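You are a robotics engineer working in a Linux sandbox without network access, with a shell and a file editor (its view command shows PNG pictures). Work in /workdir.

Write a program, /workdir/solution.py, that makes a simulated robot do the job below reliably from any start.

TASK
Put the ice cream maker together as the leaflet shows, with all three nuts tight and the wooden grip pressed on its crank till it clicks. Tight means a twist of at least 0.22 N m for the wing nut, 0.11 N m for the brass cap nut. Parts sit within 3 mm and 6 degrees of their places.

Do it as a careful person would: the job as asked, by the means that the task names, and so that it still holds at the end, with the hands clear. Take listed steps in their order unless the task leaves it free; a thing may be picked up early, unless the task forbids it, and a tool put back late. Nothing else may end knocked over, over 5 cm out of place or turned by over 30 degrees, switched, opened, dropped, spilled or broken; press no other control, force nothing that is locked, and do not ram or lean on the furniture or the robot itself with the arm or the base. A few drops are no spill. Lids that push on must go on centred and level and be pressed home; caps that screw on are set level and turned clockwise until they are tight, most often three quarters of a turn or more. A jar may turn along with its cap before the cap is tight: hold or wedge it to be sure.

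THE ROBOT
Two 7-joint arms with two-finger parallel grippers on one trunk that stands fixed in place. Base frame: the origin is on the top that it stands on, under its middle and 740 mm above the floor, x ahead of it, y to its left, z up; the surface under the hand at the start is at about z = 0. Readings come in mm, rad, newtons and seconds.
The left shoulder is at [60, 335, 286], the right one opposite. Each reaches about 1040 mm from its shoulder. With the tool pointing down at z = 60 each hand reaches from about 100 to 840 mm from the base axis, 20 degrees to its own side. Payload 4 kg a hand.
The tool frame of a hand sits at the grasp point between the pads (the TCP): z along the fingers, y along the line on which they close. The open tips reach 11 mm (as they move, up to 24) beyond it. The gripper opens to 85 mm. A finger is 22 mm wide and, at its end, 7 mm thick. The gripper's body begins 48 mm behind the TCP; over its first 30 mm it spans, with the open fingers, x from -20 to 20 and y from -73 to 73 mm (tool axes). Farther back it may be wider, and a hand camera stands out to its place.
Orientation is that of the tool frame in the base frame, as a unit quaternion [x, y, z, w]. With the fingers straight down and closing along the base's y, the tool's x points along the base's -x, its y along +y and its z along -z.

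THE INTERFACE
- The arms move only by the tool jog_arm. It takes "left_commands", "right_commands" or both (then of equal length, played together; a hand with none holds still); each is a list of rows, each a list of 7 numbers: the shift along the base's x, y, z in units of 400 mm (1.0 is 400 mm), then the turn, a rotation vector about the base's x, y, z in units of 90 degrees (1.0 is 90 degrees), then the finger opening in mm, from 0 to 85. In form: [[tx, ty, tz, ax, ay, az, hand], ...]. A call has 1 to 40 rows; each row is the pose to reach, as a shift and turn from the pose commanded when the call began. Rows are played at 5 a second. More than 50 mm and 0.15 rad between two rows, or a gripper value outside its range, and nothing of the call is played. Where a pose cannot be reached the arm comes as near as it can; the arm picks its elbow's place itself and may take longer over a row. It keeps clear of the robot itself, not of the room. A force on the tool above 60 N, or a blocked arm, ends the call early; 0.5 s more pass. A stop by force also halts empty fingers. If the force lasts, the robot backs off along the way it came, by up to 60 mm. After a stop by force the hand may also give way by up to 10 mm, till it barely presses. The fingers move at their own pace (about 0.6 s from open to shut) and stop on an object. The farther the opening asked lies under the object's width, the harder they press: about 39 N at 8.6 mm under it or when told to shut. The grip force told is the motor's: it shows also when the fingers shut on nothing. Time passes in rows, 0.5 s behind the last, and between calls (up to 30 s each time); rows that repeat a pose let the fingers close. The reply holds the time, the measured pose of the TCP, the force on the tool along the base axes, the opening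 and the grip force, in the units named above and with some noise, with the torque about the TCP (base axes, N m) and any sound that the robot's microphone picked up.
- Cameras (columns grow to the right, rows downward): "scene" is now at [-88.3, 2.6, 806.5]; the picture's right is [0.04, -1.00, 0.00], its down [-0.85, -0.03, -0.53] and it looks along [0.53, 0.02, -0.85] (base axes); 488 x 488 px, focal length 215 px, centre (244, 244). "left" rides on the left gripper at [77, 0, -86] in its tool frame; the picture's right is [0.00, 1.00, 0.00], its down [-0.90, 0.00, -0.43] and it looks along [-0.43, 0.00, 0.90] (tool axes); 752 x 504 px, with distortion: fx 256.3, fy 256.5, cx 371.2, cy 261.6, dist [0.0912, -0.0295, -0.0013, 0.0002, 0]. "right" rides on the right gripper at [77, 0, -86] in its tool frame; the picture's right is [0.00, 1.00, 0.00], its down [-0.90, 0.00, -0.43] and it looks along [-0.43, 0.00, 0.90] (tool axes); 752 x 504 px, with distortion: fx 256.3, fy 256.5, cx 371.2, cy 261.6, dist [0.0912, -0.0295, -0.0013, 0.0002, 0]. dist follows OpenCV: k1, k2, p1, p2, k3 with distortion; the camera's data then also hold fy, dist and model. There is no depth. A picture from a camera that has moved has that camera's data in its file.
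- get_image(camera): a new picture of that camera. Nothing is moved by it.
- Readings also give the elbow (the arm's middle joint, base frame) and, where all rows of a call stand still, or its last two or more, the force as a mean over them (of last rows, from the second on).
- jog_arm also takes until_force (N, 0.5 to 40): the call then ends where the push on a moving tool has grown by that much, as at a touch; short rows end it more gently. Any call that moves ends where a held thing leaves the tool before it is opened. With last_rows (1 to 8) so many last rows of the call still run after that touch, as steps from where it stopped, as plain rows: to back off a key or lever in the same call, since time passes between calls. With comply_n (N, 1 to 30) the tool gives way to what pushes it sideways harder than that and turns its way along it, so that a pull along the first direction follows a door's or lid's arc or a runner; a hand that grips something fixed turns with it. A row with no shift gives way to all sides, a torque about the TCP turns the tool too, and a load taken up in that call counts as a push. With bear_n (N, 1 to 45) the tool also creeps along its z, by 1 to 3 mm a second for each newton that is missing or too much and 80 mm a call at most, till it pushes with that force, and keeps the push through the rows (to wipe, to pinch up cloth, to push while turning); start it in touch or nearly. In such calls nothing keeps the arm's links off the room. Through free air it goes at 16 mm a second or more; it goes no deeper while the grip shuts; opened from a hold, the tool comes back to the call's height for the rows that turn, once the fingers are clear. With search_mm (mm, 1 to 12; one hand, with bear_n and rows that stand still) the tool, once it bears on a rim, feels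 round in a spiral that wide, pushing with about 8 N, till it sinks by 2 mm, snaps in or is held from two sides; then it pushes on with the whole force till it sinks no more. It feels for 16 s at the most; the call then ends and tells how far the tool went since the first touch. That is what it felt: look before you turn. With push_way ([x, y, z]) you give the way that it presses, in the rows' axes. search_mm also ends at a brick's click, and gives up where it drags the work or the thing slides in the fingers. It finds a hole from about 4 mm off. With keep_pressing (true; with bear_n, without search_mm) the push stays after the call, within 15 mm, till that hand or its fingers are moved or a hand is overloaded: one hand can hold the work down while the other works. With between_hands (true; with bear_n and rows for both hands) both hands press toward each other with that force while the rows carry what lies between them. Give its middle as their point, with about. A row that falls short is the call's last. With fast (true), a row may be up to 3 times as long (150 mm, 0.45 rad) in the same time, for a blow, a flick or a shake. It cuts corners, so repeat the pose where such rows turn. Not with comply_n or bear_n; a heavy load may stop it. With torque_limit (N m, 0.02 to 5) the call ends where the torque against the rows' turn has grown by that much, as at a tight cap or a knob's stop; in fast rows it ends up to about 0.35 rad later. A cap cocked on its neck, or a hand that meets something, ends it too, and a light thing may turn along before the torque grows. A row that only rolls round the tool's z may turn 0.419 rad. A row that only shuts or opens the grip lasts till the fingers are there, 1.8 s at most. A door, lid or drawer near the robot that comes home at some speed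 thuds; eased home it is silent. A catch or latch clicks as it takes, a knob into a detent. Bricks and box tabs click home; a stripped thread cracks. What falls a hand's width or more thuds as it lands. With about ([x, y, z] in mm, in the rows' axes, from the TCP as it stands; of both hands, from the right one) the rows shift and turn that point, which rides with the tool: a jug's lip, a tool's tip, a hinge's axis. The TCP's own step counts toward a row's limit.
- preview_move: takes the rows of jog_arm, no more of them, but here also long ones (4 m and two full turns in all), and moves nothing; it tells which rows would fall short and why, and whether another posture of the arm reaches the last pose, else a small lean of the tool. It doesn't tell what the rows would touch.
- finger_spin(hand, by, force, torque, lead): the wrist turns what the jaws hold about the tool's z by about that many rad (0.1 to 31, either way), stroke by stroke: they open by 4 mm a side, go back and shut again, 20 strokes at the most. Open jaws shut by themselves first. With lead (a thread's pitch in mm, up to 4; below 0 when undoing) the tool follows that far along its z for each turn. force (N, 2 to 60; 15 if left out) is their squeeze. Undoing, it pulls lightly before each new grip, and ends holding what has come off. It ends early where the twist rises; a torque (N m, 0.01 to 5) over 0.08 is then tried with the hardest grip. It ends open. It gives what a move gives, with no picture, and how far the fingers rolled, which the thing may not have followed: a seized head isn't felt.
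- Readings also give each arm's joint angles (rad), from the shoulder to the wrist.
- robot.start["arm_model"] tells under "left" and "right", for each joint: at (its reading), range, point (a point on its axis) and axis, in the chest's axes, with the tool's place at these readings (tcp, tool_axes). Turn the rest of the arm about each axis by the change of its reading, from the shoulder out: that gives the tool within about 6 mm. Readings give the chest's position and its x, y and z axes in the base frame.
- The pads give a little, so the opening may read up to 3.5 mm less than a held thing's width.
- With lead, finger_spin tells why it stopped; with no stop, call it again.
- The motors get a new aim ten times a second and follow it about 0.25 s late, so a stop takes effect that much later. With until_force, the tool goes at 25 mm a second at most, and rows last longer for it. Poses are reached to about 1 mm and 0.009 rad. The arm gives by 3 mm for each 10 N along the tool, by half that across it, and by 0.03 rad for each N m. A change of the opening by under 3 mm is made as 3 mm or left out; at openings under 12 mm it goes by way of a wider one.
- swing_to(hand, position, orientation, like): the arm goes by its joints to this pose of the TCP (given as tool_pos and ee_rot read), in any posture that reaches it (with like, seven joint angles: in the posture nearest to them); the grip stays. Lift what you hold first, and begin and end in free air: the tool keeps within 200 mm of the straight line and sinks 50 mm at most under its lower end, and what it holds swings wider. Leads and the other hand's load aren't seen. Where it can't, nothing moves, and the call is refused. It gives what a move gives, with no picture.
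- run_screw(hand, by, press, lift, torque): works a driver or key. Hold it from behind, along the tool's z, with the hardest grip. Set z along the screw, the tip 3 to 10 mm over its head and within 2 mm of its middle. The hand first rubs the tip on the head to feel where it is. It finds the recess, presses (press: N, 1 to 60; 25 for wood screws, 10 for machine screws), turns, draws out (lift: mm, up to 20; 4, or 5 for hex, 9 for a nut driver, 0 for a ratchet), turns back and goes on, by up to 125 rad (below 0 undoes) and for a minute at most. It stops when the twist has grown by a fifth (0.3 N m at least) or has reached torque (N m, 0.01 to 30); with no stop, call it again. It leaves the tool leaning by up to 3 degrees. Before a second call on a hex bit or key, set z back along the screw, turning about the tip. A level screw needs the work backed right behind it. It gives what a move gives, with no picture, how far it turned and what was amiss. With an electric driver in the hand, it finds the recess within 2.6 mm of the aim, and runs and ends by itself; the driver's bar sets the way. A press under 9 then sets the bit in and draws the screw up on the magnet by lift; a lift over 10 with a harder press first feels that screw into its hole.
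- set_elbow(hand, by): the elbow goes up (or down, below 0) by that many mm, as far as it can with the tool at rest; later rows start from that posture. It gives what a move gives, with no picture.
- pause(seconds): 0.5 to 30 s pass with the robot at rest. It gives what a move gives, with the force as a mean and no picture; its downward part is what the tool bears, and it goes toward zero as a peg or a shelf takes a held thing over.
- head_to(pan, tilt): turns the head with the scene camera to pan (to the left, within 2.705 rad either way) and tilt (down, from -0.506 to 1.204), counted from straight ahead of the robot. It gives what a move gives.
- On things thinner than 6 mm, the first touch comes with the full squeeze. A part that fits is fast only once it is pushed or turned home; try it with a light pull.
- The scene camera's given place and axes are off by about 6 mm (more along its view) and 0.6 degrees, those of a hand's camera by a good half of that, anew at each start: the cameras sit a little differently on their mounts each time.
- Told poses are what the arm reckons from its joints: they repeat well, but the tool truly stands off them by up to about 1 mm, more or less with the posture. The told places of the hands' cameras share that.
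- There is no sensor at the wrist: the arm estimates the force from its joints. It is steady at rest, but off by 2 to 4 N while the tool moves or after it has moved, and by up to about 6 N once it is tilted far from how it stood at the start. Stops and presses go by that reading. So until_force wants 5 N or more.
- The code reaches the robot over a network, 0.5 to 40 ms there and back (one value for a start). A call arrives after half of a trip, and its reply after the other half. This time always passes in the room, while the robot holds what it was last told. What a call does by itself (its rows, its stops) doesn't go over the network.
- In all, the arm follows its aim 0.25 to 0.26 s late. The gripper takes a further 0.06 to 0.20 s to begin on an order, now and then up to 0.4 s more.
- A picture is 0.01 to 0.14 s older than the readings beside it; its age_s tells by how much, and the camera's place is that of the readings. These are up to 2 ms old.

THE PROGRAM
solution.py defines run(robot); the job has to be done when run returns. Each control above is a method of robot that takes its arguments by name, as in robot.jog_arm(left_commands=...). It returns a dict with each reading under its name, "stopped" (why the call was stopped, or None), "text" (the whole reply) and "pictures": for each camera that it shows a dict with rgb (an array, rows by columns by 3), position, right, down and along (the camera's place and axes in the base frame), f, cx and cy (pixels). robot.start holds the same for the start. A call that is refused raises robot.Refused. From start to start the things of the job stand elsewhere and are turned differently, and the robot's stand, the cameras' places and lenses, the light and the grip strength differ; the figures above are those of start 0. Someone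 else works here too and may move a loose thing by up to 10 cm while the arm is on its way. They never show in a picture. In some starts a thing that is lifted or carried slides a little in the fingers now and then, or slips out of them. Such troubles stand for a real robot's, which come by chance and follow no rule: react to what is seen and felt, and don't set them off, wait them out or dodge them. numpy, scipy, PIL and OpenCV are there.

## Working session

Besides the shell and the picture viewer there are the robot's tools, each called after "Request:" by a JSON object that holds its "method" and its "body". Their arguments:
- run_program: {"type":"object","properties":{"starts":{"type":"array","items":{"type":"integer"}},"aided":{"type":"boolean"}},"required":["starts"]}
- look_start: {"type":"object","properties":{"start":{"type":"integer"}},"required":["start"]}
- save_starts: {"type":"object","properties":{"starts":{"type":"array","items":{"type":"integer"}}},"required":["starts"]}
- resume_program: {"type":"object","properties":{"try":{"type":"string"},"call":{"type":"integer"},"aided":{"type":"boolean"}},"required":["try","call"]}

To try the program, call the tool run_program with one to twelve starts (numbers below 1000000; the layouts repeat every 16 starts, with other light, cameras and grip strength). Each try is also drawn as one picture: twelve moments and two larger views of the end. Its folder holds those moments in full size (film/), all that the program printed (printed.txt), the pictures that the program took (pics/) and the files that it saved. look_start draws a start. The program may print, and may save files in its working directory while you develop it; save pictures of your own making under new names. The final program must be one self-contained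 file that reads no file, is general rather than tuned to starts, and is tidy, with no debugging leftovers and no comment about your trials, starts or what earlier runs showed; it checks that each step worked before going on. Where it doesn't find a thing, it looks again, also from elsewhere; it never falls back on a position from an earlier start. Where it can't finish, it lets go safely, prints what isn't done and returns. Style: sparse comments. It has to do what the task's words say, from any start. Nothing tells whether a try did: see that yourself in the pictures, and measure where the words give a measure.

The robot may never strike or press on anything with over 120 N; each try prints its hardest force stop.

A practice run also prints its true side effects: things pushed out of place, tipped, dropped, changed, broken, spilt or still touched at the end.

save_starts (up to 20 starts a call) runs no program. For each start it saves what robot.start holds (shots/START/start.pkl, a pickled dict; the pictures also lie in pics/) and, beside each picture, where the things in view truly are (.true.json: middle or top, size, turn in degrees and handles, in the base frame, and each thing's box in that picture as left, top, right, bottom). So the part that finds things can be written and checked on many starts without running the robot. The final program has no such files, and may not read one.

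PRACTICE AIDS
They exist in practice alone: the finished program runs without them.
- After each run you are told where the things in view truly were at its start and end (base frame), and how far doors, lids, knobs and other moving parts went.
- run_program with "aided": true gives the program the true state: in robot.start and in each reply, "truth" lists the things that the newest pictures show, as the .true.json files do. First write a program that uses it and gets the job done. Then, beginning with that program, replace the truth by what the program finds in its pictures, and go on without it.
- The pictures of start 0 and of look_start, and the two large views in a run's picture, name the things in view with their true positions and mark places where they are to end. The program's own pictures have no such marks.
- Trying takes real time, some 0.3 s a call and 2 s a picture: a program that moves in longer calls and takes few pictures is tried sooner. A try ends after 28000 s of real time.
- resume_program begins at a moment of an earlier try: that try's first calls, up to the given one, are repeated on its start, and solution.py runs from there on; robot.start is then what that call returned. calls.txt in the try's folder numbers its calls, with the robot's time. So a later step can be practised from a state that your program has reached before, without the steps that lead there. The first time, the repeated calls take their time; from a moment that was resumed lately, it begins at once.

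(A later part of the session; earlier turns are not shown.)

```bash
cd /workdir && cat src/k_fit.py src/l_job.py
```

```text
# ---------------------------------------------------------------- working on the machine

# The room that a hand takes up while it turns the cap nut.
SWEEP = Shape([lathe((28, 214), (28, 240), sides=16), lathe((28, 235), (55, 255), (55, 320), sides=16),
               lathe((103, 315), (103, 420), sides=16)])


LUG_MARKS = np.r_[grid([-124, -100, 100, 124], [-16, 16], [LUG_Z]), grid([-STUD_X, STUD_X], [-4, 4], [STUD_TOP])]
PAIL_MARKS = np.r_[LUG_MARKS, ring(100, RIM_Z, 16)]


def swings(most, step):
    return [upright(0, yaw * DEG) for yaw in range(-most, most + 1, step)]


# How far a part of the machine can be turned from its noted pose.
PLAY = {pail_kind: swings(8, 1),
        dasher_kind: [pose(R=axes(aside + (SHAFT_TOP - FOOT_Z) * EZ, EX)) for aside in spread(16, 4)],
        frame_kind: swings(8, 1), wing_kind: swings(42, 6),
        crank_kind: [T @ pose(R=turn(droop * DEG * EY)) for T in swings(18, 2) for droop in (0, 4, 7.5)]}
# Long straight edges meet some edge of a picture almost anywhere, so these parts have to fit better than others.
LEAST_SUPPORT = {frame_kind: 0.7, crank_kind: 0.58}


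def pin_top(view, point, radius):
    """The middle of a pin's bright round end, which lies near the point and at its height."""
    places, ways = point + spread(4.5, 0.25), ring(1, 0, 16)
    light = np.exp(view.tones[..., 2])
    inner, outer = (sample(light, view.project(places[:, None] + r * ways)).mean(1)
                    for r in (radius - 0.6, radius + 0.6))
    k = np.argmax(inner - 0.4 * outer)
    if inner[k] < 1.12 * outer[k] or norm(places[k] - point) > 4.1:
        raise Trouble("the end of the pin or thread is not where it should be")
    return places[k]


def shaft_end(view, middle, others):
    """The top of the dasher's shaft, which leans in the can: its thread is brighter and wider than the bars below."""
    places = np.r_[middle[:2], SHAFT_TOP] + spread(18, 0.5)
    downward = unit(np.r_[middle[:2], FOOT_Z] - places)
    thread = np.concatenate([(places + depth * downward)[:, None] + np.r_[ring(2.2, 0, 12), ring(1, 0, 4)]
                             for depth in (0, 4, 8)], 1)
    shown = view.shows(thread.reshape(-1, 3), others).reshape(thread.shape[:2])
    light = np.sort(np.where(shown, sample(view.tones[..., 2], view.project(thread)), -9), 1)
    return places[np.argmax(light[:, :16].mean(1))]


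def round_about(step, twist=0.0):
    """Shifts and turns with which to try again, the smallest first."""
    shifts = np.r_[[0 * EZ], ring(step, 0, 6)[[0, 3, 1, 4, 2, 5]], ring(2 * step, 0, 10)]
    return np.c_[shifts, np.outer(np.resize([0, 1, -1, 2, -2], len(shifts)) * twist, EZ)]


def centred(T, point):
    return pose([*point[:2], T[2, 3]], T)


class Fitter(Carrier):
    """Brings parts to the machine, feeds them in and checks on them."""

    def sight(self, hand, X):
        """Moves so that the camera looks down on these points of the machine past the held part."""
        A, obstacles, options = hand.tool, self.obstacles(), []
        facing = (A @ hand.mount)[:3, 2]
        # A camera that looks out level has to go far back, for which the arm may need to turn it.
        yaws = [0, 0.6, -0.6] if facing[2] > -0.5 else [0]
        choices = grid([0, 35, -35, -75, -130, -200, -280], [0, -45, 45, -75, 75], [0, 50], [0, 0.5], yaws)
        for along, across, rise, dip, yaw in choices:
            ahead = level(heading(facing) + yaw)
            left = np.cross(EZ, ahead)
            T = turned(turned(A, yaw * EZ, A[:3, 3]), dip * left, A[:3, 3])
            over = (X.mean(0) - apply(T, hand.mount[:3, 3])) * [1, 1, 0]
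            T = shifted(T, over + along * ahead + across * left + rise * EZ)
            view = hand.view_from(T)
            shown = view.shows(X, [(hand.held.kind.shape, T @ hand.hold)]) & view.inside(view.project(X), 25)
            effort = gap(A, T)[0] / 1000 + 3 * dip + 0.3 * abs(yaw)
            options.append((effort + between(view.eye - X.mean(0), EZ) - 3 * shown.mean(), T))
        for _, T in sorted(options, key=lambda option: option[0]):
            q = hand.arm.follow(hand.q, T)
            if q is not None and hand.line_clear(A, T, obstacles) and hand.links_clear(q, obstacles):
                hand.line(T)
                break
        view = self.check_hold(hand)
        self.find_pail(view)
        return view

    def find_pail(self, view):
        before = self.pail.T
        if not self.follow(self.pail, [view]) and not self.seek(self.pail, [view], self.pail.middle):
            raise Trouble("the pail is not where it was")
        self.settle(self.pail, [view])
        # Only the lugs or the frame tell the pail's heading.
        if self.frame.built_in or view.shows(apply(self.pail.T, LUG_MARKS), self.occluders(self.pail)).mean() < 0.25:
            self.shift(self.pail, pose(self.pail.T[:3, 3], before))
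        else:
            self.locate(self.pail, view)
        if self.frame.built_in:
            self.follow_frame(view)

    def follow_frame(self, view):
        """Takes the pail's pose from the frame on it; tightening a wing nut can swing both round that stud."""
        others = self.occluders(self.frame)
        fits = [slide(FRAME, start, [view], spread(24, 1.5), others) for start in self.frame.T @ swings(90, 1)]
        if not any(self.locate(self.frame, view, guess) for guess in (max(fits, key=lambda fit: fit[0])[1], None)):
            raise Trouble("the frame is not to be made out on the pail")
        seen = self.frame.T
        self.shift(self.pail, upright(seen[:3, 3] * [1, 1, 0], heading(seen[:3, 0])))
        self.frame.T = seen

    def locate(self, thing, view, guess=None):
        """Fits a built-in part, whose height is known, to the view; tells whether it shows there."""
        shape, others = thing.kind.shape, self.occluders(thing)
        starts = (thing.T if guess is None else guess) @ PLAY.get(thing.kind, [np.eye(4)])
        fits = [slide(shape, start, [view], spread(4, 0.6), others, 0.7) for start in starts]
        T = max(fits, key=lambda fit: fit[0])[1]
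        T = refine(shape, T, [view], near(T, np.array([1, 1, 0.1]), np.array([0.003, 0.003, 0.04])), others, (2, 1.5))
        if support(shape, T, [view], others) < LEAST_SUPPORT.get(thing.kind, SEEN):
            return False
        self.shift(thing, T)
        return True

    def present(self, thing, marks):
        """Brings the part over its seat and looks at the marks, which are counted from under the seat.

        Gives the hand, the seat and the view.
        """
        hand, rise = self.fetch(thing), SEATS[thing.kind].rise
        for _ in range(3):
            before, hold = self.pail.T, hand.hold
            goal = self.bring(hand, self.seats(thing), rise)
            view = self.sight(hand, apply(centred(before, goal[:3, 3]), marks))
            far, angle = gap(before, self.pail.T)
            if not hand.sure:
                raise Trouble(f"the {thing.kind.name} is not to be made out in the fingers")
            if far + STUD_X * angle < 12 and gap(hold, hand.hold)[1] < 6 * DEG:
                return hand, self.pail.T @ inverse(before) @ goal, view
        raise Trouble("things do not stay in their places")

    def feed(self, hand, goal, start, end, tries, step=1.5):
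        """Lowers the held part from start to end above the goal, trying round about while it is stopped short."""
        over = up(goal, max(start, hand.part[2, 3] - goal[2, 3]))
        if gap(over, hand.part)[0] > 4:
            hand.move(over @ inverse(hand.hold), step=25)
        aims, stops, enough = [moved_by(goal, offset) for offset in tries], [], end + 2.5
        while aims:
            aim = aims.pop(0)
            if len(stops) % 3 == 1:
                self.check_hold(hand)
            hand.ease(up(aim, start) @ inverse(hand.hold))
            hand.move(up(aim, start) @ inverse(hand.hold), step=15, within=1)
            hand.line(up(aim, end - 3) @ inverse(hand.hold), step=step, rest=2, until_force=7)
            self.feel_hold(hand)
            height = hand.part[2, 3] - goal[2, 3]
            if height < enough:
                return aim
            hand.line(up(hand.tool, start - height), step=8)
            # Told heights can be a little off: a stop well below another one was in after all, and is tried again.
            stops.append((height, aim))
            before, enough = enough, np.clip(height - 3.5, enough, end + 4.5)
            aims = [tried for stop, tried in stops if before <= stop < enough] + aims
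        raise Trouble(f"the {hand.held.kind.name} does not go in")

    def release(self, hand, goal):
        """Lets go of a part that is in its seat, and sees that it stays there."""
        thing, T = hand.held, hand.part
        self.let_go(hand)
        thing.T, thing.built_in = thing.kind.twin(centred(goal, T[:3, 3]), T), True
        self.confirm(thing, hand.look())

    def confirm(self, thing, view):
        views = [view]
        while not self.locate(thing, views[-1]):
            if len(views) == 3:
                thing.T, thing.built_in = None, False
                raise Trouble(f"the {thing.kind.name} is not in its place")
            views.append(self.look_at(thing, views))
            self.find_pail(views[-1])

    def fell_home(self, thing):
        """Whether a part that slipped out over its seat shows in it from two sides; then it counts as built in."""
        last, thing.slipped_at = thing.slipped_at, None
        if last is None:
            return False
        seat = min(self.seats(thing), key=lambda T: np.dot(gap(T, last), [1, 100]))
        if norm((seat - last)[:2, 3]) > 30:
            return False
        thing.T, place, views = seat, inverse(self.pail.T) @ seat, []
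        while len(views) < 2:
            views.append(self.look_at(thing, views))
            self.find_pail(views[-1])
            seat = self.pail.T @ place
            if not (self.locate(thing, views[-1], seat) and gap(thing.T, seat)[0] < 3.5
                    and likeness(thing.kind, thing.T, views[-1:], self.occluders(thing)) > 0.3):
                thing.T = None
                return False
        thing.built_in = True
        return True

    def hover(self, thing, height, opening, hands, any_yaw=True):
        """Brings a hand over a built-in part; gives the hand and its pose with the TCP at that height on the part."""
        def above(yaw):
            return tool_down(apply(thing.T, height * EZ), heading(thing.T[:3, 0]) + yaw)

        options = []
        for hand, yaw in itertools.product(hands, np.arange(0, 360, 30 if any_yaw else 180) * DEG):
            cost = hand.arm.postures(above(yaw))[1]
            if len(cost) and is_clear(*carried(hand_balls(opening), above(yaw)), self.obstacles(thing)):
                options.append((cost[0] + np.dot(gap(above(yaw), hand.tool), [0.003, 0.2]), hand, yaw))
        for _, hand, yaw in sorted(options, key=lambda option: option[0]):
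            hand.other.park()
            if hand.reach(up(above(yaw), STAND_OFF)):
                hand.jaws(opening)
                self.confirm(thing, hand.look())
                if gap(up(above(yaw), STAND_OFF), hand.tool)[0] > 12:
                    return self.hover(thing, height, opening, hands, any_yaw)
                return hand, above(yaw)
        raise Trouble(f"no way to get at the {thing.kind.name}")

    def straddle(self, thing, hands):
        """Lowers open fingers round a built-in part."""
        hand, tool = self.hover(thing, thing.kind.pinches[0].height, 46, hands, any_yaw=not thing.kind.folds)
        hand.move(up(tool, 28), within=1.5)
        if hand.line(tool, step=3, rest=2, until_force=8):
            raise Trouble(f"the fingers do not get round the {thing.kind.name}")
        return hand

    def screw(self, hand, nut, enough=3):
        """Turns the straddled nut until the twist has stopped it so often, or twice with next to no turn."""
        thread, stops, rolled = THREADS[nut.kind], 0, 0.0
        height = hand.tool[2, 3] - nut.T[2, 3]
        while stops < min(enough, 2 + (rolled > 0.2)):
            if nut.T[2, 3] < thread.home - 5 * thread.pitch:
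                nut.T = up(nut.T, thread.home - nut.T[2, 3])
                raise Trouble(f"the {nut.kind.name} turns without getting tight")
            # Round wings, the fingers go back wide open and by just half a turn.
            if nut.kind.folds and hand.roll_room < 2.4:
                hand.jaws(50)
                hand.roll(-np.pi)
            # The hand can creep up with a nut that has not taken yet, so the first turn is made stroke by stroke.
            taken = nut.T[2, 3] < thread.start - thread.pitch
            stroke = min(hand.roll_room - 0.9, np.pi) if nut.kind.folds else 4 * np.pi if taken else 2.2
            place = [*nut.T[:2, 3], max(nut.T[2, 3], thread.home) + height]
            hand.move(tool_down(place, heading(-hand.tool[:3, 0])), within=1.5)
            rolled, stopped = hand.spin(by=stroke, force=thread.squeeze, torque=thread.torque, lead=thread.pitch)
            nut.T = up(nut.T @ upright(0, -rolled), -thread.pitch * rolled / (2 * np.pi))
            stops = stops + 1 if stopped else 0
        if nut.T[2, 3] > thread.home + 2 * thread.pitch:
            raise Trouble(f"the {nut.kind.name} is stuck above its seat")
        nut.T = up(nut.T, thread.home - nut.T[2, 3])

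    def locate_crank(self, view):
        """Notes the crank as level, for it droops only till the cap nut clamps it."""
        found = self.locate(self.crank, view)
        self.crank.T = upright(apply(self.pail.T, CRANK_Z * EZ), heading(self.crank.T[:3, 0]))
        return found

    def cage(self, aside, lean):
        """The tool's pose with the crank's pin between its fingers, which come from outside."""
        pin = apply(self.crank.T, [PIN_X, 0, PIN_TOP - 10])
        return back(tool_down(pin, heading(-self.crank.T[:3, 0]) + aside, lean), 15)

    def bracing(self):
        """How to hold the crank while the other hand is over the cap nut: hand, angles and posture."""
        obstacles = self.obstacles(self.crank)
        options = []
        for hand, angles in itertools.product(self.hands, grid(np.arange(-60, 61, 15), [55, 65, 75]) * DEG):
            T = self.cage(*angles)
            strain = (hand.arm.strain(T[None, :3, 3], T[None, :3, 2])
                      + hand.other.arm.strain(self.cap.T[None, :3, 3], -EZ[None]))
            options.append((strain[0] + angles[0] ** 2 + 2 * hand.outward * T[1, 2], hand, angles, T))
        for cost, hand, angles, T in sorted(options, key=lambda option: option[0]):
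            balls = carried(hand_balls(30), [T, back(T, 40)])
            if np.isfinite(cost) and is_clear(*balls, [*obstacles, (SWEEP, self.pail.T)], 3):
                found = hand.posture_for(T, obstacles, ([back(T, STAND_OFF)],))
                if found:
                    return hand, angles, found[1]
        raise Trouble("no way to hold the crank")


# ---------------------------------------------------------------- the job

class Job(Fitter):
    """The leaflet's steps."""

    label_side = 1

    def take_stock(self):
        for hand in self.hands:
            hand.move(up(hand.tool, max(365 - hand.tool[2, 3], 0)), within=12)
        # A part that a first survey has missed is looked for again when its turn comes.
        wanted = [self.pail, self.leaflet] if self.calibrated else [t for t in self.things if t not in self.boards]
        views = self.survey(wanted) + self.examine(self.pail)
        label = np.array([(30 * np.sin(a), 93 * np.cos(a / 3), z) for a, z in grid([-0.8, 0, 0.8], [65, 80, 95])])
        sides, plain = [self.pail.T, self.pail.T @ upright(0, np.pi)], []
        for T in sides:
            X = apply(T, label)
            shown = [sample(view.colour("pail"), view.project(X[view.shows(X, self.occluders(self.pail))]))
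                     for view in views if unit(view.eye - X.mean(0)) @ T[:3, 1] > 0.15]
            plain.append(np.mean(np.concatenate([[0.5], *shown])))
        # The crank has to be held from outside, so it goes on facing away from the robot, and to the label afterwards.
        self.pail.T = max(sides, key=lambda T: T[0, 1])
        self.label_side = np.sign(sides[np.argmin(plain)][:3, 1] @ self.pail.T[:3, 1])

    def centre_dasher(self, within):
        self.dasher.T = upright([*within.middle[:2], FOOT_Z], heading(self.dasher.T[:3, 0]))

    def put_can(self):
        if self.fell_home(self.can):
            return
        hand, goal, _ = self.present(self.can, PAIL_MARKS)
        self.release(hand, self.feed(hand, goal, 20, 0, round_about(1.5)))

    def put_dasher(self):
        if self.fell_home(self.dasher):
            return
        hand, goal, view = self.present(self.dasher, PAIL_MARKS)
        self.locate(self.can, view)
        goal = centred(goal, self.can.middle)
        self.feed(hand, goal, 145, 115, round_about(2.5), step=3)
        self.feed(hand, goal, 115, 20, round_about(1.5)[:1], step=5)
        self.release(hand, self.feed(hand, goal, 18, 0, round_about(1.5)))
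        self.centre_dasher(self.can)

    def put_lid(self):
        hand, goal, view = self.present(self.lid, np.r_[ring(15, SHAFT_TOP, 8), ring(55, RIM_Z, 12)])
        self.locate(self.can, view)
        self.centre_dasher(self.can)
        shaft_top = shaft_end(view, self.can.middle, [(LID, hand.part)])
        self.feed(hand, centred(goal, shaft_top), 80, 48, round_about(2.2)[:7], step=2)
        goal = centred(goal, self.can.middle)
        self.feed(hand, goal, 14, 2, round_about(1.2))
        hand.press(18)
        if hand.part[2, 3] > LID_Z + 4:
            raise Trouble("the lid does not go home")
        self.release(hand, goal)
        self.centre_dasher(self.lid)

    def fit_lid(self):
        if not self.lid.built_in and not self.fell_home(self.lid):
            return self.put_lid()
        hand = self.straddle(self.lid, self.hands)
        hand.jaws(0)
        hand.press(18)
        hand.withdraw(46)
        self.confirm(self.lid, hand.look())
        self.centre_dasher(self.lid)

    def put_frame(self):
        if self.fell_home(self.frame):
            return
        hand, goal, view = self.present(self.frame, LUG_MARKS)
        self.locate(self.lid, view)
        self.feed(hand, centred(goal, self.lid.middle), 52, 41, round_about(1.5))
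        self.release(hand, self.feed(hand, goal, 39, 0, round_about(0.8, 0.3 * DEG)))

    def put_nut(self, nut):
        top, radius = (STUD_TOP, STUD_END) if nut.kind is wing_kind else (SHAFT_TOP, SHAFT_END)
        hand, goal, view = self.present(nut, ring(20, top, 12))
        goal = centred(goal, pin_top(view, np.r_[goal[:2, 3], top], radius))
        self.release(hand, self.feed(hand, goal, 11, 0, round_about(1.0), step=1))

    def fit_wing_nut(self, nut):
        if not nut.built_in and not self.fell_home(nut):
            self.put_nut(nut)
        hand = self.straddle(nut, self.hands)
        self.screw(hand, nut)
        hand.withdraw(50)
        self.confirm(nut, hand.look())

    def put_crank(self):
        if self.fell_home(self.crank):
            return
        hand, goal, view = self.present(self.crank, ring(20, CRANK_Z, 12))
        goal = centred(goal, pin_top(view, apply(self.pail.T, SHAFT_TOP * EZ), SHAFT_END))
        self.feed(hand, self.feed(hand, goal, 28, 19, round_about(1.2)), 16, 0, round_about(0.6, 11 * DEG))
        hand.move(turned(hand.tool, rotvec_of(goal @ inverse(hand.part)) * EZ, hand.part[:3, 3]), within=1)
        self.release(hand, goal)
        self.crank.T = upright(goal[:3, 3], heading(self.crank.T[:3, 0]))

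    def fit_cap(self):
        if not self.cap.built_in and not self.fell_home(self.cap):
            self.put_nut(self.cap)
        holder, angles, posture = self.bracing()
        hand = self.straddle(self.cap, [holder.other])
        holder.jaws(30)
        holder.travel(posture)
        self.locate_crank(holder.look())
        holder.move(back(self.cage(*angles), 30), within=1.5)
        if holder.line(self.cage(*angles), step=4, rest=2, until_force=8):
            raise Trouble("the fingers do not get round the crank's pin")
        holder.jaws(0)
        if holder.width < 4:
            raise Trouble("the crank's pin is not between the fingers")
        # Held level and pulled, the crank keeps the shaft's square in the middle of its play till the nut clamps it.
        droop = min(2.5 * (self.cap.T[2, 3] - THREADS[cap_kind].home), 8)
        grasp, self.crank.T = inverse(self.crank.T) @ holder.tool, self.seats(self.crank)[0]
        holder.line(self.crank.T @ shifted(grasp, [4, 0, droop]), step=3, rest=2)
        self.screw(hand, self.cap, enough=1)
        holder.jaws(15)
        self.screw(hand, self.cap)
        hand.withdraw(50)
        holder.withdraw(30)
        self.confirm(self.cap, hand.look())

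    def put_grip(self):
        hand, goal, view = self.present(self.grip, ring(25, CRANK_Z + PIN_TOP, 12))
        if not self.locate(self.crank, view):
            raise Trouble("the crank is not to be seen")
        goal = centred(goal, pin_top(view, apply(self.crank.T, [PIN_X, 0, PIN_TOP]), PIN_END))
        self.release(hand, self.feed(hand, goal, 34, 1.5, round_about(1.2), step=1.2))

    def fit_grip(self):
        if not self.grip.built_in and not self.fell_home(self.grip):
            self.sounds = ""
            self.put_grip()
        hand, tool = self.hover(self.grip, GRIP.points[:, 2].max() + tip_reach(0), 0, self.hands)
        hand.move(up(tool, 10), within=1.5)
        hand.line(up(tool, -4), step=1.5, until_force=6)
        for force in (20, 26, 33):
            hand.press(force)
            if "snap" in self.sounds or "click" in self.sounds:
                break
        else:
            raise Trouble("the grip has not clicked")
        hand.line(back(hand.tool, STAND_OFF), step=15)
        hand.jaws(60)
        self.confirm(self.grip, hand.look())

    def aim_crank(self):
        """Pushes the crank round by its grip, with loose fingers, till it points to the pail's label."""
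        if not self.grip.built_in:
            self.fit_grip()
        pinch = grip_kind.pinches[0]
        for _ in range(8):
            self.grip.T = upright(self.grip.T[:3, 3], heading(self.grip.middle - self.pail.middle))
            hand, tool = self.hover(self.grip, pinch.height, 46, self.hands, any_yaw=False)
            view = hand.look()
            self.find_pail(view)
            self.confirm(self.grip, view)
            miss = wrap(heading(self.label_side * self.pail.T[:3, 1]) - heading(self.grip.middle - self.pail.middle))
            if abs(miss) < 2.5 * DEG:
                return
            tool = centred(tool, self.grip.middle)
            hand.move(up(tool, 28), within=1.5)
            hand.ease(tool, step=3)
            hand.jaws(pinch.width + 3)
            slack = np.sign(miss) * 1.5 / PIN_X
            arc = np.linspace(0, np.clip(miss, -1.1, 1.1) + slack, 3 + int(10 * abs(miss)))[1:]
            hand.trace([turned(tool, angle * EZ, self.pail.middle) for angle in arc], rest=2, until_force=10)
            done = rotvec_of(hand.tool @ inverse(tool))[2] - slack
            for part in (self.crank, self.grip):
                part.T = turned(part.T, done * EZ, self.pail.middle)
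            hand.withdraw(46)
        raise Trouble("the crank does not stay where it is turned")

    def free(self, hand, anyhow=False):
        """Gets the hand empty and out of whatever it was in."""
        if hand.held is not None:
            hand.line(up(hand.tool, 15), step=5)
            self.check_hold(hand)
            thing, T, hanging = hand.held, hand.part, [-hand.hold[2, :3]] * anyhow
            if norm((T[:3, 3] - self.pail.middle)[:2]) < 150:
                hand.line(up(hand.tool, max(260 - thing.kind.lowest(T), 0)), step=8)
            spots = [poses[np.argsort(costs)] for poses, _, costs in self.stopovers(thing, T, more=hanging)]
            self.set_down(hand, np.concatenate(spots or [np.zeros((0, 4, 4))]))
        elif not hand.swing_clear(hand.q, hand.q, self.obstacles(), 20):
            hand.jaws(hand.width + 15)
            hand.line(back(hand.tool, 50), step=10)

    def tidy_up(self, last):
        """Frees the hands; at the last also parks them, and lowers a part that cannot be carried off."""
        for hand in self.hands:
            for attempt in range(3):
                try:
                    if last and attempt == 2 and hand.held is not None:
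                        hand.line(up(hand.tool, -hand.held.kind.lowest(hand.part) - 2), step=3, until_force=7)
                        self.let_go(hand)
                    self.free(hand, anyhow=attempt > 0)
                    if last:
                        hand.park()
                    break
                except Exception as trouble:
                    print(f"Trouble in freeing the {hand.side} hand: {trouble}")

    def steps(self):
        wing_nuts = [(f"tightening wing nut {k + 1}", functools.partial(self.fit_wing_nut, nut))
                     for k, nut in enumerate(self.wing_nuts)]
        return [("finding the parts", self.take_stock), ("putting the can in", self.put_can),
                ("putting the dasher in", self.put_dasher), ("pressing the lid on", self.fit_lid),
                ("putting the frame on", self.put_frame), *wing_nuts, ("putting the crank on", self.put_crank),
                ("tightening the cap nut", self.fit_cap), ("pressing the grip on", self.fit_grip),
                ("turning the crank to the label", self.aim_crank)]

    def manage(self, name, step):
        """Tries a step a few times; tells whether it worked."""
        failures = 0
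        while failures < 10:
            try:
                if failures and self.pail.T is not None:
                    self.find_pail(self.examine(self.pail)[-1])
                step()
                return True
            except Exception as trouble:
                print(f"Trouble in {name}: {trouble}")
                failures += 4 if isinstance(trouble, Lost) else 1
                self.tidy_up(last=False)
        return False

    def assemble(self):
        steps = self.steps()
        while steps and self.manage(*steps[0]):
            steps.pop(0)
        self.tidy_up(last=True)
        print("Not done: " + ", ".join(name for name, _ in steps) if steps else "The ice cream maker is put together.")


def run(robot):
    Job(robot).assemble()
```

```bash
cd /workdir && cat src/j_carry.py src/h_cell.py && cat dev/harness.py
```

```text
# ---------------------------------------------------------------- taking and carrying parts

def fit_in_fingers(shape, T, view, pinch, place, variance, swing):
    """Fits a held thing, which can slide, swing and roll between the pads; gives support and pose.

    The pinch is expected at place in the tool frame, with that variance.
    """
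    hold = inverse(view.tool) @ T
    ways, scale = axes(EY, hold[:3, 2] + 1e-3 * EZ), np.linalg.inv(np.linalg.cholesky(variance))

    def prior(U):
        H = inverse(view.tool) @ U
        return np.r_[scale @ (apply(H, pinch.point) - place),
                     rotvec_of(H @ inverse(hold)) @ ways / [swing / 2, 0.02, swing]]

    T = refine(shape, T, [view], prior)
    return support(shape, T, [view]), T


class Carrier(Planner):
    """Takes parts, checks how they sit in the fingers, and puts them down."""

    def pick(self, thing, plan, views):
        """Takes the thing and lifts it; tells whether it is in the fingers."""
        kind, hand, grasp, pinch = thing.kind, plan.hand, plan.grasp, plan.pinch
        way = self.access(hand, thing, thing.T, grasp, pinch.width)
        hand.other.park()
        hand.jaws(way.opening)
        hand.travel(way.behind)
        for _ in range(3):
            hand.jaws(way.opening)
            view, others = hand.look(), self.occluders(thing)
            self.notice(view, thing)
            if support(kind.shape, pinpoint(kind, thing.T, [view], others), [view], others) < PLAIN:
                views = self.study(thing, [*views, view])
            if not views:
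                return False
            thing.T = pinpoint(kind, thing.T, [view], others)
            way = self.access(hand, thing, thing.T, grasp, pinch.width)
            far, angle = gap(back(way.tool, STAND_OFF), hand.tool) if way else (np.inf, 0)
            if far > 30 or angle > 0.3:
                return False
            if far < 7 and way.opening == hand.opening:
                break
            hand.move(back(way.tool, STAND_OFF))
        hand.move(back(way.tool, 25), within=1.5)
        hand.release_opening = way.opening
        touched = not self.close_in(hand, thing, view) or hand.line(thing.T @ grasp, step=3, rest=2, until_force=8)
        if not touched:
            hand.jaws(0)
        if touched or not pinch.width - 4.5 < max(hand.width, 0.1) < pinch.width + 3 or hand.width < 1:
            self.let_go(hand)
            return False
        hold = inverse(hand.tool) @ thing.T
        across = hold[:3, :3] @ pinch.way
        hold = turned(hold, np.cross(across, EY * np.sign(across[1])), apply(hold, pinch.point))
        hand.held, hand.hold, hand.pinch = thing, shifted(hold, -apply(hold, pinch.point) * EY), pinch
        thing.T = None
        self.lift(hand, way.lift)
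        self.check_hold(hand)
        return True

    def lift(self, hand, way):
        """Raises the held part; near the table's edge it is first carried inwards, low down."""
        depths = -(self.table[:, :2] @ hand.part[:2, 3] + self.table[:, 2])
        inward = np.r_[np.minimum(depths - 130, 0) @ self.table[:, :2], 0]
        low, obstacles = shifted(hand.tool, 0.45 * way), [*self.obstacles(), hand.other.as_obstacle()]
        for share in (1, 0.7, 0.4) if norm(inward) > 20 else ():
            T = shifted(hand.tool, way + share * inward)
            q = hand.arm.follow(hand.q, T)
            if q is not None and hand.line_clear(low, T, obstacles, 10) and hand.links_clear(q, obstacles):
                hand.line(low, step=12)
                return hand.line(T, step=15)
        return hand.line(shifted(hand.tool, way), step=12)

    def close_in(self, hand, thing, before):
        """A last look at a small thing, for far out the arm's own reckoning of height is a little off."""
        kind, T, others = thing.kind, thing.T, self.occluders(thing)
        if kind.radius > 60:
            return True
        view = hand.look()
        prior = near(T, np.array([5, 5, 2]), np.array([0.004, 0.004, 0.1]))
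        free = refine(kind.shape, T, [before, view], prior, others)
        thing.T = pinpoint(kind, free if free[2, 3] < T[2, 3] else T, [view], others)
        return support(kind.shape, thing.T, [view], others) > 0.7 * support(kind.shape, T, [before], others)

    def let_go(self, hand):
        if hand.held is not None:
            hand.held.T, hand.held = hand.part, None
        hand.withdraw(hand.release_opening)

    def feel_hold(self, hand):
        name = hand.held.kind.name
        if hand.width < 1:
            hand.held.slipped_at, hand.held = hand.part, None
            raise Trouble(f"the {name} slipped out of the fingers")
        if hand.width < hand.pinch.width - 8:
            hand.pinch = hand.pinch._replace(width=hand.width)
            raise Trouble(f"the {name} has slid and hangs by a thin place")

    def check_hold(self, hand):
        """Measures how the part sits in the fingers; gives the picture."""
        view = hand.look()
        kind, pinch = hand.held.kind, hand.pinch
        self.feel_hold(hand)
        T, place = view.tool @ hand.hold, apply(hand.hold, pinch.point)
        firm, steady = np.diag([1.0, 0.25, 0.02]), min(kind.radius / 1000, 0.05)
        shifts = grid(np.arange(-10, 10.1), [0], np.arange(-8, 14.1)) @ view.tool[:3, :3].T
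        angles = np.arange(-0.7, 0.7, np.clip(3 / kind.radius, 2 * DEG, 4 * DEG))
        fits = []
        for roll in (0, 0.15, -0.15, 0.3, -0.3) if kind.folds else (0,):
            starts = [turned(T @ upright(0, roll), angle * view.tool[:3, 1], apply(T, pinch.point)) for angle in angles]
            slid = sorted((slide(kind.shape, start, [view], shifts) for start in starts), key=lambda item: -item[0])
            for _, start in slid[:4]:
                there = apply(inverse(view.tool) @ start, pinch.point)
                fits.append(fit_in_fingers(kind.shape, start, view, pinch, there, np.diag([16, 0.25, 16]), 0.4))
            score, free = max(fits, key=lambda item: item[0])
            if score > 0.82:
                break
        # A shift along the line of sight hardly shows: likeliest is none, then a slide down or out of the fingers.
        downward = view.tool[2, :3] * [1, 0, 1]
        sliding = firm / 3 + 16 * (np.outer(downward, downward) + np.outer(EZ, EZ))
        unturned = shifted(T, apply(free, pinch.point) - apply(T, pinch.point))
        for start, variance, bonus in ((T, firm, 0.09), (unturned, sliding, 0.05), (free, sliding, 0.02)):
            score, fit = fit_in_fingers(kind.shape, start, view, pinch, place, variance, steady)
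            if start is not T or norm(apply(fit, pinch.point) - apply(T, pinch.point)) < 1.4:
                fits.append((score + bonus, fit))
        slides = np.array([apply(inverse(view.tool) @ fit, pinch.point) for _, fit in fits]) - place
        doubts = 0.003 * norm(slides) + 0.012 * np.maximum(-slides[:, 2] - 2, 0)
        score, fit = fits[np.argmax([score for score, _ in fits] - doubts)]
        hand.hold, hand.sure = inverse(view.tool) @ kind.twin(fit, T), score > 0.67
        return view

    def bring(self, hand, goals, rise=None):
        """Carries the held thing to above the handiest of the goals; gives that goal."""
        thing, grasp, width = hand.held, inverse(hand.hold), hand.pinch.width
        costs = awkwardness(hand, thing.kind, goals, grasp[None], np.array([width]))[:, 0]
        costs = np.minimum(costs, 30) + (rise is None) * np.arange(len(goals)) ** 0.2
        options = [(np.inf, None, None, None)]
        for j in np.argsort(costs):
            if costs[j] >= options[0][0]:
                break
            way = self.access(hand, thing, goals[j], grasp, width, rise)
            if way:
                corners = None if rise else self.low_way(hand, thing, grasp, width, hand.q, way)
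                options.append((costs[j] + way.cost + DETOUR * (not rise and not corners), goals[j], way, corners))
                options.sort(key=lambda option: option[0])
        _, goal, way, corners = options[0]
        if way is None:
            raise Trouble(f"no way to bring the {thing.kind.name} there")
        hand.release_opening = way.opening
        if not (corners and all(hand.glide(T) for T in corners)):
            hand.travel(way.above)
        return goal

    def set_down(self, hand, goals):
        def clearing(goal):
            """The goal, raised where the finger tips would stand out below the part."""
            X, radius = carried(hand_balls(round(hand.pinch.width)), goal @ inverse(hand.hold))
            return up(goal, np.clip(hand.held.kind.lowest(goal) + 0.05 - np.min(X[..., 2] - radius), 0, 15))

        goal = self.bring(hand, np.array([clearing(goal) for goal in goals]))
        self.check_hold(hand)
        tool = goal @ inverse(hand.hold)
        hand.move(up(tool, 45))
        if not hand.line(up(tool, 10), step=5, until_force=8):
            hand.line(up(tool, -0.8), step=1.5, rest=2, until_force=6)
        self.let_go(hand)

    def make_room(self, thing, moved):
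        """Pushes the thing into the open, or else carries off a neighbour that has not been moved yet."""
        push = self.push_plan(thing)
        if push:
            hand, posture, start, end = push
            hand.other.park()
            hand.jaws(0)
            hand.travel(posture)
            hand.move(back(start, 25), within=1.5)
            if not hand.line(start, step=3, until_force=8):
                hand.line(end, step=4, until_force=10)
                thing.T = shifted(thing.T, (hand.tool - start)[:3, 3] * [0.85, 0.85, 0])
            hand.line(shifted(hand.tool, 5 * unit((start - end)[:3, 3])), step=5)
            hand.withdraw(0)
            return
        beside = [t for t in self.about(thing, *moved) if t.kind in SEATS and not t.built_in
                  and norm(t.middle - thing.middle) < t.kind.radius + thing.kind.radius + 70]
        if not beside:
            raise Trouble(f"no way to take hold of the {thing.kind.name}")
        moved.append(min(beside, key=lambda t: norm(t.middle - thing.middle)))
        self.fetch(moved[-1], [thing, *moved])

    def fetch(self, thing, moved=None):
        """Gets the part into a hand, held so that it can go to its seat.

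        When room is being made, moved lists the parts concerned, and this one only goes to a free spot.
        """
        aside, moved = moved is not None, moved or []
        for attempt in range(8):
            views = self.examine(thing)
            plan = self.plan(thing, 3 + 0.5 * attempt, aside)
            if plan is None:
                self.make_room(thing, moved)
                continue
            thing.failed_grasps.append((plan.hand, plan.grasp))
            if self.pick(thing, plan, views):
                if plan.goals is not None:
                    self.set_down(plan.hand, plan.goals)
                    thing.failed_grasps.pop()
                if plan.goals is None or aside:
                    return plan.hand
        raise Trouble(f"the {thing.kind.name} is not to be had")


# ---------------------------------------------------------------- keeping track of things

SURVEY = {"right": [(400, -200, 0.3, -10), (610, -220, 0.6, -3)],
          "left": [(560, 80, 0.7, -10), (330, 150, 0.7, -10), (220, 120, 3.0, -10)]}
UNSEEN = Shape([box(-200, 1100, -900, 900, 0, 270)])
SEEN, PLAIN = 0.5, 0.72


class Thing:
    """T is its pose while it lies about or sits in the machine, and None while it is held or lost."""

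    def __init__(self, kind):
        self.kind, self.T, self.built_in = kind, None, False
        self.failed_grasps, self.false_places, self.slipped_at = [], [], None

    @property
    def middle(self):
        return apply(self.T, self.kind.shape.middle)


class Cell:
    """The robot and what it knows of the table."""

    def __init__(self, robot):
        self.robot, self.reply, self.sounds = robot, robot.start, ""
        self.hands = [Hand(self, side) for side in HANDS]
        self.table, self.calibrated = None, False
        self.survey_turns = itertools.cycle((0, 1.3, -0.6, 0.6, -1.3))
        self.things = [Thing(kind) for kind in (
            pail_kind, leaflet_kind, can_kind, lid_kind, frame_kind, *board_kinds, crank_kind, dasher_kind,
            cap_kind, grip_kind, wing_kind, wing_kind)]
        (self.pail, self.leaflet, self.can, self.lid, self.frame, *self.boards, self.crank, self.dasher,
         self.cap, self.grip) = self.things[:-2]
        self.wing_nuts = self.things[-2:]

    def about(self, *without):
        return [t for t in self.things if t.T is not None and t not in without]

    def obstacles(self, *without):
        found = [(t.kind.bulk, t.T) for t in self.about(*without)] + [(STAND, np.eye(4)), (KEEP_OUT, np.eye(4))]
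        return found + [(UNSEEN, np.eye(4))] * (self.pail.T is None or self.leaflet.T is None)

    def occluders(self, *without):
        found = [(t.kind.bulk, t.T) for t in self.about(*without, *self.boards)]
        return found + [(h.held.kind.shape, h.part) for h in self.hands if h.held not in (None, *without)]

    def shift(self, thing, T):
        """Notes a new pose; what is built in goes along with the pail."""
        if thing.T is not None:
            T = thing.kind.twin(T, thing.T)
            for part in self.about() if thing is self.pail else ():
                if part.built_in:
                    part.T = T @ inverse(thing.T) @ part.T
        thing.T = T

    def seek(self, thing, views, around=None):
        """Searches the views for the thing, all over the table or near a place."""
        kind = thing.kind
        step = 8 if kind.radius > 150 else 4 if around is None or kind.radius > 45 else 2.5
        low, high = (-60, -800), (980, 620)
        if around is not None:
            low, high = around[:2] - 130 - kind.radius, around[:2] + 130 + kind.radius
        inside = [t for t in self.things if t.built_in and thing is self.pail]
        beneath = [] if thing in self.boards else self.boards
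        known = [(Shape(t.kind.shape.solids[1:]) if t in beneath else t.kind.shape, t.T)
                 for t in self.about(thing, *inside)]
        others = self.occluders(thing, *inside)
        scan = Scan(views, low, high, step, known, self.table)
        for place in thing.false_places if around is None else ():
            scan.allowed &= (norm((scan.places - place)[:, :2]) > 35).reshape(scan.size)
        score, T = search(kind, scan, others, wide=around is None)
        if thing.T is not None:
            same = fitted(kind, thing.T, best_views(kind, thing.T, views, others), others, glare=0.4)
            score, T = same if same[0] + 0.15 * (around is None) > score else (score, T)
        if score < 0.45 and (score < 0.3 or support(kind.shape, T, views, others) < 0.65):
            return 0.0
        self.shift(thing, T)
        return score

    def seek_boards(self, views):
        """The boards differ only in their rests: the better match of the two is taken first."""
        found = []
< truncated lines 298-328 >
...or turn_by in itertools.islice(self.survey_turns, 3):
            views, scene = self.overview(turn_by)
            if self.table is None:
                self.table = find_table([*views, scene])
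            for thing in self.things:
                if thing.T is not None and not thing.built_in and not self.follow(thing, views):
                    self.seek(thing, views)
                elif thing in self.boards and all(board.T is None for board in self.boards):
                    self.seek_boards([*views, scene])
                elif thing.T is None:
                    self.seek(thing, [*views, scene] if thing.kind.radius > 150 else views)
            missing = [t for t in wanted if t.T is None]
            if not missing:
                return views
            missing[0].false_places.clear()
        raise Lost(f"the {missing[0].kind.name} is not to be found")

    def follow(self, thing, views):
        """Corrects the thing's pose if the views show it about where it was."""
        kind = thing.kind
        others = self.occluders(thing)
        views = best_views(kind, thing.T, views, others)
        if not views:
            return False
        T = slide(kind.shape, thing.T, views, spread(8, 1.5), others)[1]
        score, T = max((fitted(kind, start, views, others) for start in (thing.T, T)), key=lambda fit: fit[0])
        if score > SEEN:
            self.shift(thing, T)
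            return True
        return False

    def floors(self, X, inset=0.0):
        """The height of the table, board or rest under each point."""
        heights = np.zeros(len(X))
        for board in set(self.about()) & set(self.boards):
            local = apply(inverse(board.T), X)[:, :2]
            for low, high in board.kind.shape.bounds[1:]:
                over = np.all((local > low[:2] + inset) & (local < high[:2] - inset), 1)
                heights = np.maximum(heights, over * high[2])
        return heights

    def settle(self, thing, views):
        """Refits the thing as it would rest on what is under it."""
        kind, T, others = thing.kind, thing.T, self.occluders(thing)
        rests = [(T[:3, :3] @ kind.likes(rest, T[2, :3]), 0.025 * rank)
                 for rank, some in enumerate(kind.rests) for rest in some]
        starts = [(turned(T, unit(np.cross(rest, EZ)) * between(rest, EZ), thing.middle), handicap)
                  for rest, handicap in rests if between(rest, EZ) < 600 * DEG / kind.radius]
        sight = thing.middle - views[-1].eye
        fits = [(0.0, T)]
        for (start, handicap), floor in itertools.product(
                [*starts, (T, 0.03 if kind.radius > 18 else 0.1)], np.unique(self.floors(apply(T, kind.skin)))):
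            drop = floor - kind.lowest(start)
            if abs(drop) < 9:
                fit = pinpoint(kind, shifted(start, sight * drop / sight[2]), views, others)
                fit = up(fit, floor - kind.lowest(fit))
                X = apply(fit, kind.skin)
                sunk = np.max(self.floors(X, 4) - X[:, 2]) > 2.5
                fits.append((likeness(kind, fit, views, others) - handicap - 0.15 * sunk, fit))
        self.shift(thing, max(fits, key=lambda fit: fit[0])[1])

    def notice(self, view, *without):
        """Catches up with loose things that are in plain view and no longer where they were."""
        for thing in self.about(*without, self.leaflet, *self.boards):
            if thing.built_in or norm(thing.middle - view.eye) > 400:
                continue
            others = self.occluders(thing)
            plain = view.shows(apply(thing.T, thing.kind.skin[::4]), others).mean() > 0.75
            if plain and likeness(thing.kind, thing.T, [view], others) < 0.2 and not self.follow(thing, [view]):
                self.seek(thing, [view], thing.middle)

    def viewpoints(self, thing):
        """Poses from which a hand camera sees the thing, with their hands, the best first."""
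        X = apply(thing.T, thing.kind.skin[::len(thing.kind.skin) // 30])
        distance = 140 + 1.3 * thing.kind.radius
        options = []
        empty = [hand for hand in self.hands if hand.held is None]
        for hand, yaw, lean, far in itertools.product(empty, np.arange(12) * 30 * DEG, (-10, 10, 30), (1, 1.5)):
            T = tool_down(0, yaw, lean * DEG)
            camera = T @ hand.mount
            T = shifted(T, thing.middle - apply(camera, far * distance * unit([0, -0.18, 1])))
            cost = hand.arm.postures(T, np.array([-0.5, 0, 0.5]))[1]
            if len(cost):
                eye = apply(T, hand.mount[:3, 3])
                hidden = np.any([shape.hides(apply(inverse(U), X), apply(inverse(U), eye))
                                 for shape, U in [(STAND, np.eye(4)), *self.occluders(thing)]], 0).mean()
                options.append((cost[0] + 6 * hidden + 2 * far + gap(T, hand.tool)[0] / 600, hand, T))
        return [option[1:] for option in sorted(options, key=lambda option: option[0])]

    def look_at(self, thing, views=()):
        """A close view of the thing from a direction that the given views do not have."""
        for hand, T in self.viewpoints(thing):
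            sight = thing.middle - apply(T, hand.mount[:3, 3])
            if all(between(sight, thing.middle - v.eye) > 25 * DEG for v in views):
                if is_clear(*carried(hand_balls(84) + [0, 0, 0, 12], T), self.obstacles()):
                    hand.other.park()
                    if hand.reach(T):
                        hand.jaws(85)
                        return hand.look()
        if len(views) > 1:
            return self.look_at(thing, views[1:])
        raise Trouble(f"no place from which to see the {thing.kind.name}")

    def study(self, thing, views):
        """Takes the thing's pose from the newest close views; gives those that still hold."""
        kind, newest = thing.kind, views[-1:]
        self.notice(newest[0], thing)
        for some in (views[-3:], newest):
            if (self.follow(thing, some) if kind.radius > 45 else self.seek(thing, some, thing.middle)):
                self.settle(thing, some)
                if support(kind.shape, thing.T, newest, self.occluders(thing)) > SEEN:
                    return some
        if not self.seek(thing, newest, thing.middle):
            return []
        self.settle(thing, newest)
        return newest

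    def examine(self, thing):
        """Looks closely from two sides; gives the views."""
        views, taken = [], []
        for _ in range(6):
            if thing.T is None:
                self.survey([thing])
            taken.append(self.look_at(thing, taken[-3:]))
            views = self.study(thing, views + taken[-1:])
            if len(views) > 1:
                return views
            if not views and thing is not self.pail:
                thing.false_places.append(thing.middle)
                thing.T = None
            elif not views:
                self.survey([thing])
        raise Lost(f"the {thing.kind.name} is not to be made out")


# ================= dev harness
import base64, pickle, time, traceback
np.set_printoptions(precision=1, suppress=True, linewidth=220)
LOG = open('log.txt', 'w')
class Proxy:
    def __init__(s, robot): s.r, s.start, s.Refused, s.n, s.t, s.job, s.q, s.leaf = robot, robot.start, robot.Refused, CALL0, 0, None, {}, None
    def __getattr__(s, name):
        def call(**kw):
            try: o = getattr(s.r, name)(**kw)
            except s.Refused as e: log('REFUSED', name, e); raise
            if name == 'swing_to' and (o['stopped'] or np.abs(np.array(kw['like']) - o[kw['hand'] + '_joint angles']).max() > 0.3): log('SWING', o[kw['hand'] + '_joint angles'], np.round(kw['like'], 2).tolist(), np.round(kw['position']))
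            s.n += 1; s.t = o.get('time', s.t)
            leaf = [t['centre'] for t in o.get('truth', ()) if 'leaflet' in t['name']]
            if leaf and leaf[0] != getattr(s, 'leaf', None): s.leaf = leaf[0]; log('LEAF', leaf[0])
            if s.job is not None and s.job.leaflet.T is not None and name in ('jog_arm', 'swing_to', 'finger_spin', 'set_elbow'):
                for h in s.job.hands:
                    q = np.array(o[h.side + '_joint angles'])
                    if norm(q - s.q.get(h.side, 0)) > 0.02:
                        s.q[h.side] = q; d = h.leaflet_gap(q)
                        if d < 45 or name == 'set_elbow' and kw['hand'] == h.side: log('NEAR', h.side, name, 'gap %.0f' % d, np.round(q, 2).tolist(), o[h.side + '_elbow'], o[h.side + '_tool_pos'])
            extra = {k: v for k, v in o.items() if not any(x in k for x in ('tool_pos', 'ee_rot', 'wrist_force', '_moment', '_width', 'grasp_force', 'joint', 'elbow', 'chest', 'head', 'truth', 'pictures', 'text', 'time', 'stopped', 'mean force', 'taken', 'stops so far'))}
            if name not in ('get_image', 'preview_move') and (extra or o['stopped'] or len(kw) > 1 and name == 'jog_arm'):
                h = kw.get('hand') or ('left' if 'left_commands' in kw else 'right')
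                log('    ', name, h[0], {k: v for k, v in kw.items() if 'commands' not in k and k not in ('position', 'orientation', 'like', 'hand')}, o[h + '_tool_pos'], 'F', o[h + '_wrist_force'], 'Mz', o[h + '_moment'][2], 'w', o[h + '_width'], np.array(o[h + '_joint angles']) if name == 'finger_spin' else '', (o['stopped'] or '').replace('stopped in ', '').replace('the commanded pose now lies on the row', '')[:110], extra or '')
            return o
        return call
def log(*a):
    print('%3d %4.0fs' % (PX.n, PX.t), *a, file=LOG, flush=True)
def fmt(x):
    if isinstance(x, Thing): return x.kind.name
    if isinstance(x, Kind): return x.name
    if isinstance(x, Hand): return x.side
    if isinstance(x, np.ndarray) and x.shape == (4, 4): return '%s z%s yaw %.1f' % (x[:3, 3], np.array2string(x[:3, 2], precision=3), heading(x[:3, 0]) / DEG)
    if isinstance(x, (float, np.floating)): return '%.2f' % x
    if isinstance(x, (list, tuple)): return '(' + ', '.join(fmt(y) for y in x) + ')' if len(x) < 3 and not any(isinstance(y, View) for y in x) else '[%d]' % len(x)
    if isinstance(x, (bool, np.bool_, int, str)) or x is None: return str(x)
    return '.'
def watch(owner, name, after=None):
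    f = owner[name] if isinstance(owner, dict) else getattr(owner, name)
    def g(*a, **k):
        t = time.process_time()
        try: r = f(*a, **k)
        except Trouble as e: log(name, 'TROUBLE', e); raise
        t = time.process_time() - t
        log(name, *[fmt(x) for x in a if isinstance(x, (Thing, Kind))], '->', fmt(r), after(r, *a) or '' if after else '', '(%.1fs)' % t if t > 1.5 else '')
        return r
    if isinstance(owner, dict): owner[name] = g
    else: setattr(owner, name, g)
def snap(view, items, name):
    c = view.project(apply(items[0][1], items[0][0].middle)); half = int(np.clip(view.f[0] * norm(items[0][0].points - items[0][0].middle).max() / norm(apply(items[0][1], items[0][0].middle) - view.eye) * 1.3 + 25, 60, 300)); s = 260 / half
    M = np.array([[s, 0, 260 - s * c[0]], [0, s, 260 - s * c[1]]]); im = cv2.warpAffine(view.rgb[..., ::-1], M, (520, 520), flags=cv2.INTER_CUBIC)
    for k, (shape, T) in enumerate(items):
        for u in view.contour(shape, T, step=max(1, 7 / s))[1] @ M[:, :2].T + M[:, 2]:
            cv2.circle(im, tuple((u * 16).astype(int).tolist()), 16, [(255, 255, 0), (255, 0, 255), (0, 255, 255)][k % 3], -1, cv2.LINE_AA, 4)
    cv2.imwrite('v%03d_%s.jpg' % (PX.n, name.replace(' ', '')), im)
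    pickle.dump((view.picture, view.camera, view.tool, view.tint, [T for _, T in items], getattr(view, 'width', 85)), open('v%03d_%s.pkl' % (PX.n, name.replace(' ', '')), 'wb'))
TRUE = {'pail': 'ice cream pail', 'can': 'cream can', 'dasher': 'dasher', 'lid': 'can lid', 'frame': 'cross frame', 'crank': 'crank arm', 'cap nut': 'brass cap nut', 'grip': 'crank grip', 'wing nut': 'wing nut'}
def truth(name, cam='scene'):
    if 'truth' in PX.start:
        log('   TRUTH', name, [(t['centre'], t['yaw'], t['tilt'], t['foot_top_z']) for t in PX.get_image(camera=cam)['truth'] if t['name'] == TRUE[name]])
def save_state(job, tag):
    state = dict(things=[(t.T, t.built_in) for t in job.things], table=job.table, hands=[(h.told_mount, h.mount, h.tint, h.opening, None if h.held is None else job.things.index(h.held), h.hold, getattr(h, 'pinch', None) and tuple(h.pinch)) for h in job.hands], start={k: START[k] for k in ('arm_model', 'chest position', 'pictures')}, call=PX.n)
    state['start']['pictures'] = {k: {a: b for a, b in v.items() if a != 'rgb'} for k, v in state['start']['pictures'].items()}
    pickle.dump(state, open('state_%s.pkl' % tag, 'wb')); log('STATE', tag, 'call', PX.n)
def make(cls, robot):
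    global PX, START
    PX = Proxy(robot); START = PX.start
    if STATE is None: return cls(PX)
    state = pickle.loads(base64.b64decode(STATE)); START = PX.start = {**PX.start, **state['start']}
    for k in HANDS: START['pictures'][k]['rgb'] = np.zeros((504, 752, 3), np.uint8)
    job = cls(PX); job.table, job.calibrated = state['table'], True
    for t, x in zip(job.things, state['things']): t.T, t.built_in = x
    for h, x in zip(job.hands, state['hands']):
        h.told_mount, h.mount, h.tint, h.opening, k, h.hold, p = x; h.held = None if k is None else job.things[k]; h.release_opening = p[2] + 20 if p else 85; h.pinch = p and Pinch(*p)
    return job

def _studied(r, c, t, views):
    if t.T is not None: snap(views[-1], [(t.kind.shape, t.T)], t.kind.name); return fmt(t.T) + ' like ' + ' '.join('%.2f' % likeness(t.kind, t.T, [v], c.occluders(t)) for v in views[-3:])
watch(Cell, 'study', _studied)
watch(Cell, 'survey')
watch(Hand, 'route', None) if 0 else None
def _held(r, c, h):
    snap(r, [(h.held.kind.shape, r.tool @ h.hold)], 'hold_' + h.held.kind.name)
    return '%s pinch at %s axis %s w %.1f sup %.2f' % (h.held.kind.name, apply(h.hold, h.pinch.point), np.array2string(h.hold[:3, 2], precision=3), h.width, support(h.held.kind.shape, r.tool @ h.hold, [r]))
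watch(Carrier, 'check_hold', _held)
def _planned(p, c, t, *a, **k):
    if p is None: return 'BLOCKED'
    A = t.T @ p.grasp
    return '%s cost %.1f lean %.0f/%.0f pinch %s w%.0f at %s %s' % (p.hand.side, p.cost, between(A[:3, 2], -EZ) / DEG, np.arcsin(A[2, 1]) / DEG, p.pinch.point, p.pinch.width, apply(inverse(p.grasp), p.pinch.point), 'final' if p.goals is None else fmt(p.goals[0]))
watch(Planner, 'plan', _planned)
watch(Carrier, 'pick')
watch(Carrier, 'close_in', lambda r, c, h, t, v: 'low %.1f' % (t.kind.lowest(t.T) - c.floors(t.middle[None])[0]))
watch(Planner, 'push_plan', lambda r, c, t: r and '%s from %s by %s lean %.0f' % (r[0].side, r[2][:3, 3], (r[3] - r[2])[:3, 3], lean_of(r[2])))
def lean_of(G): return between(G[:3, 2], -EZ) / DEG
def around(T): return np.array([T @ upright(0, a) for a in np.arange(24) * 15 * DEG])
def pic(h, name, items=None):
    v = h.look()
    if items: snap(v, items, name)
    else: cv2.imwrite('v%03d_%s.jpg' % (PX.n, name), v.rgb[..., ::-1])
    return v
```

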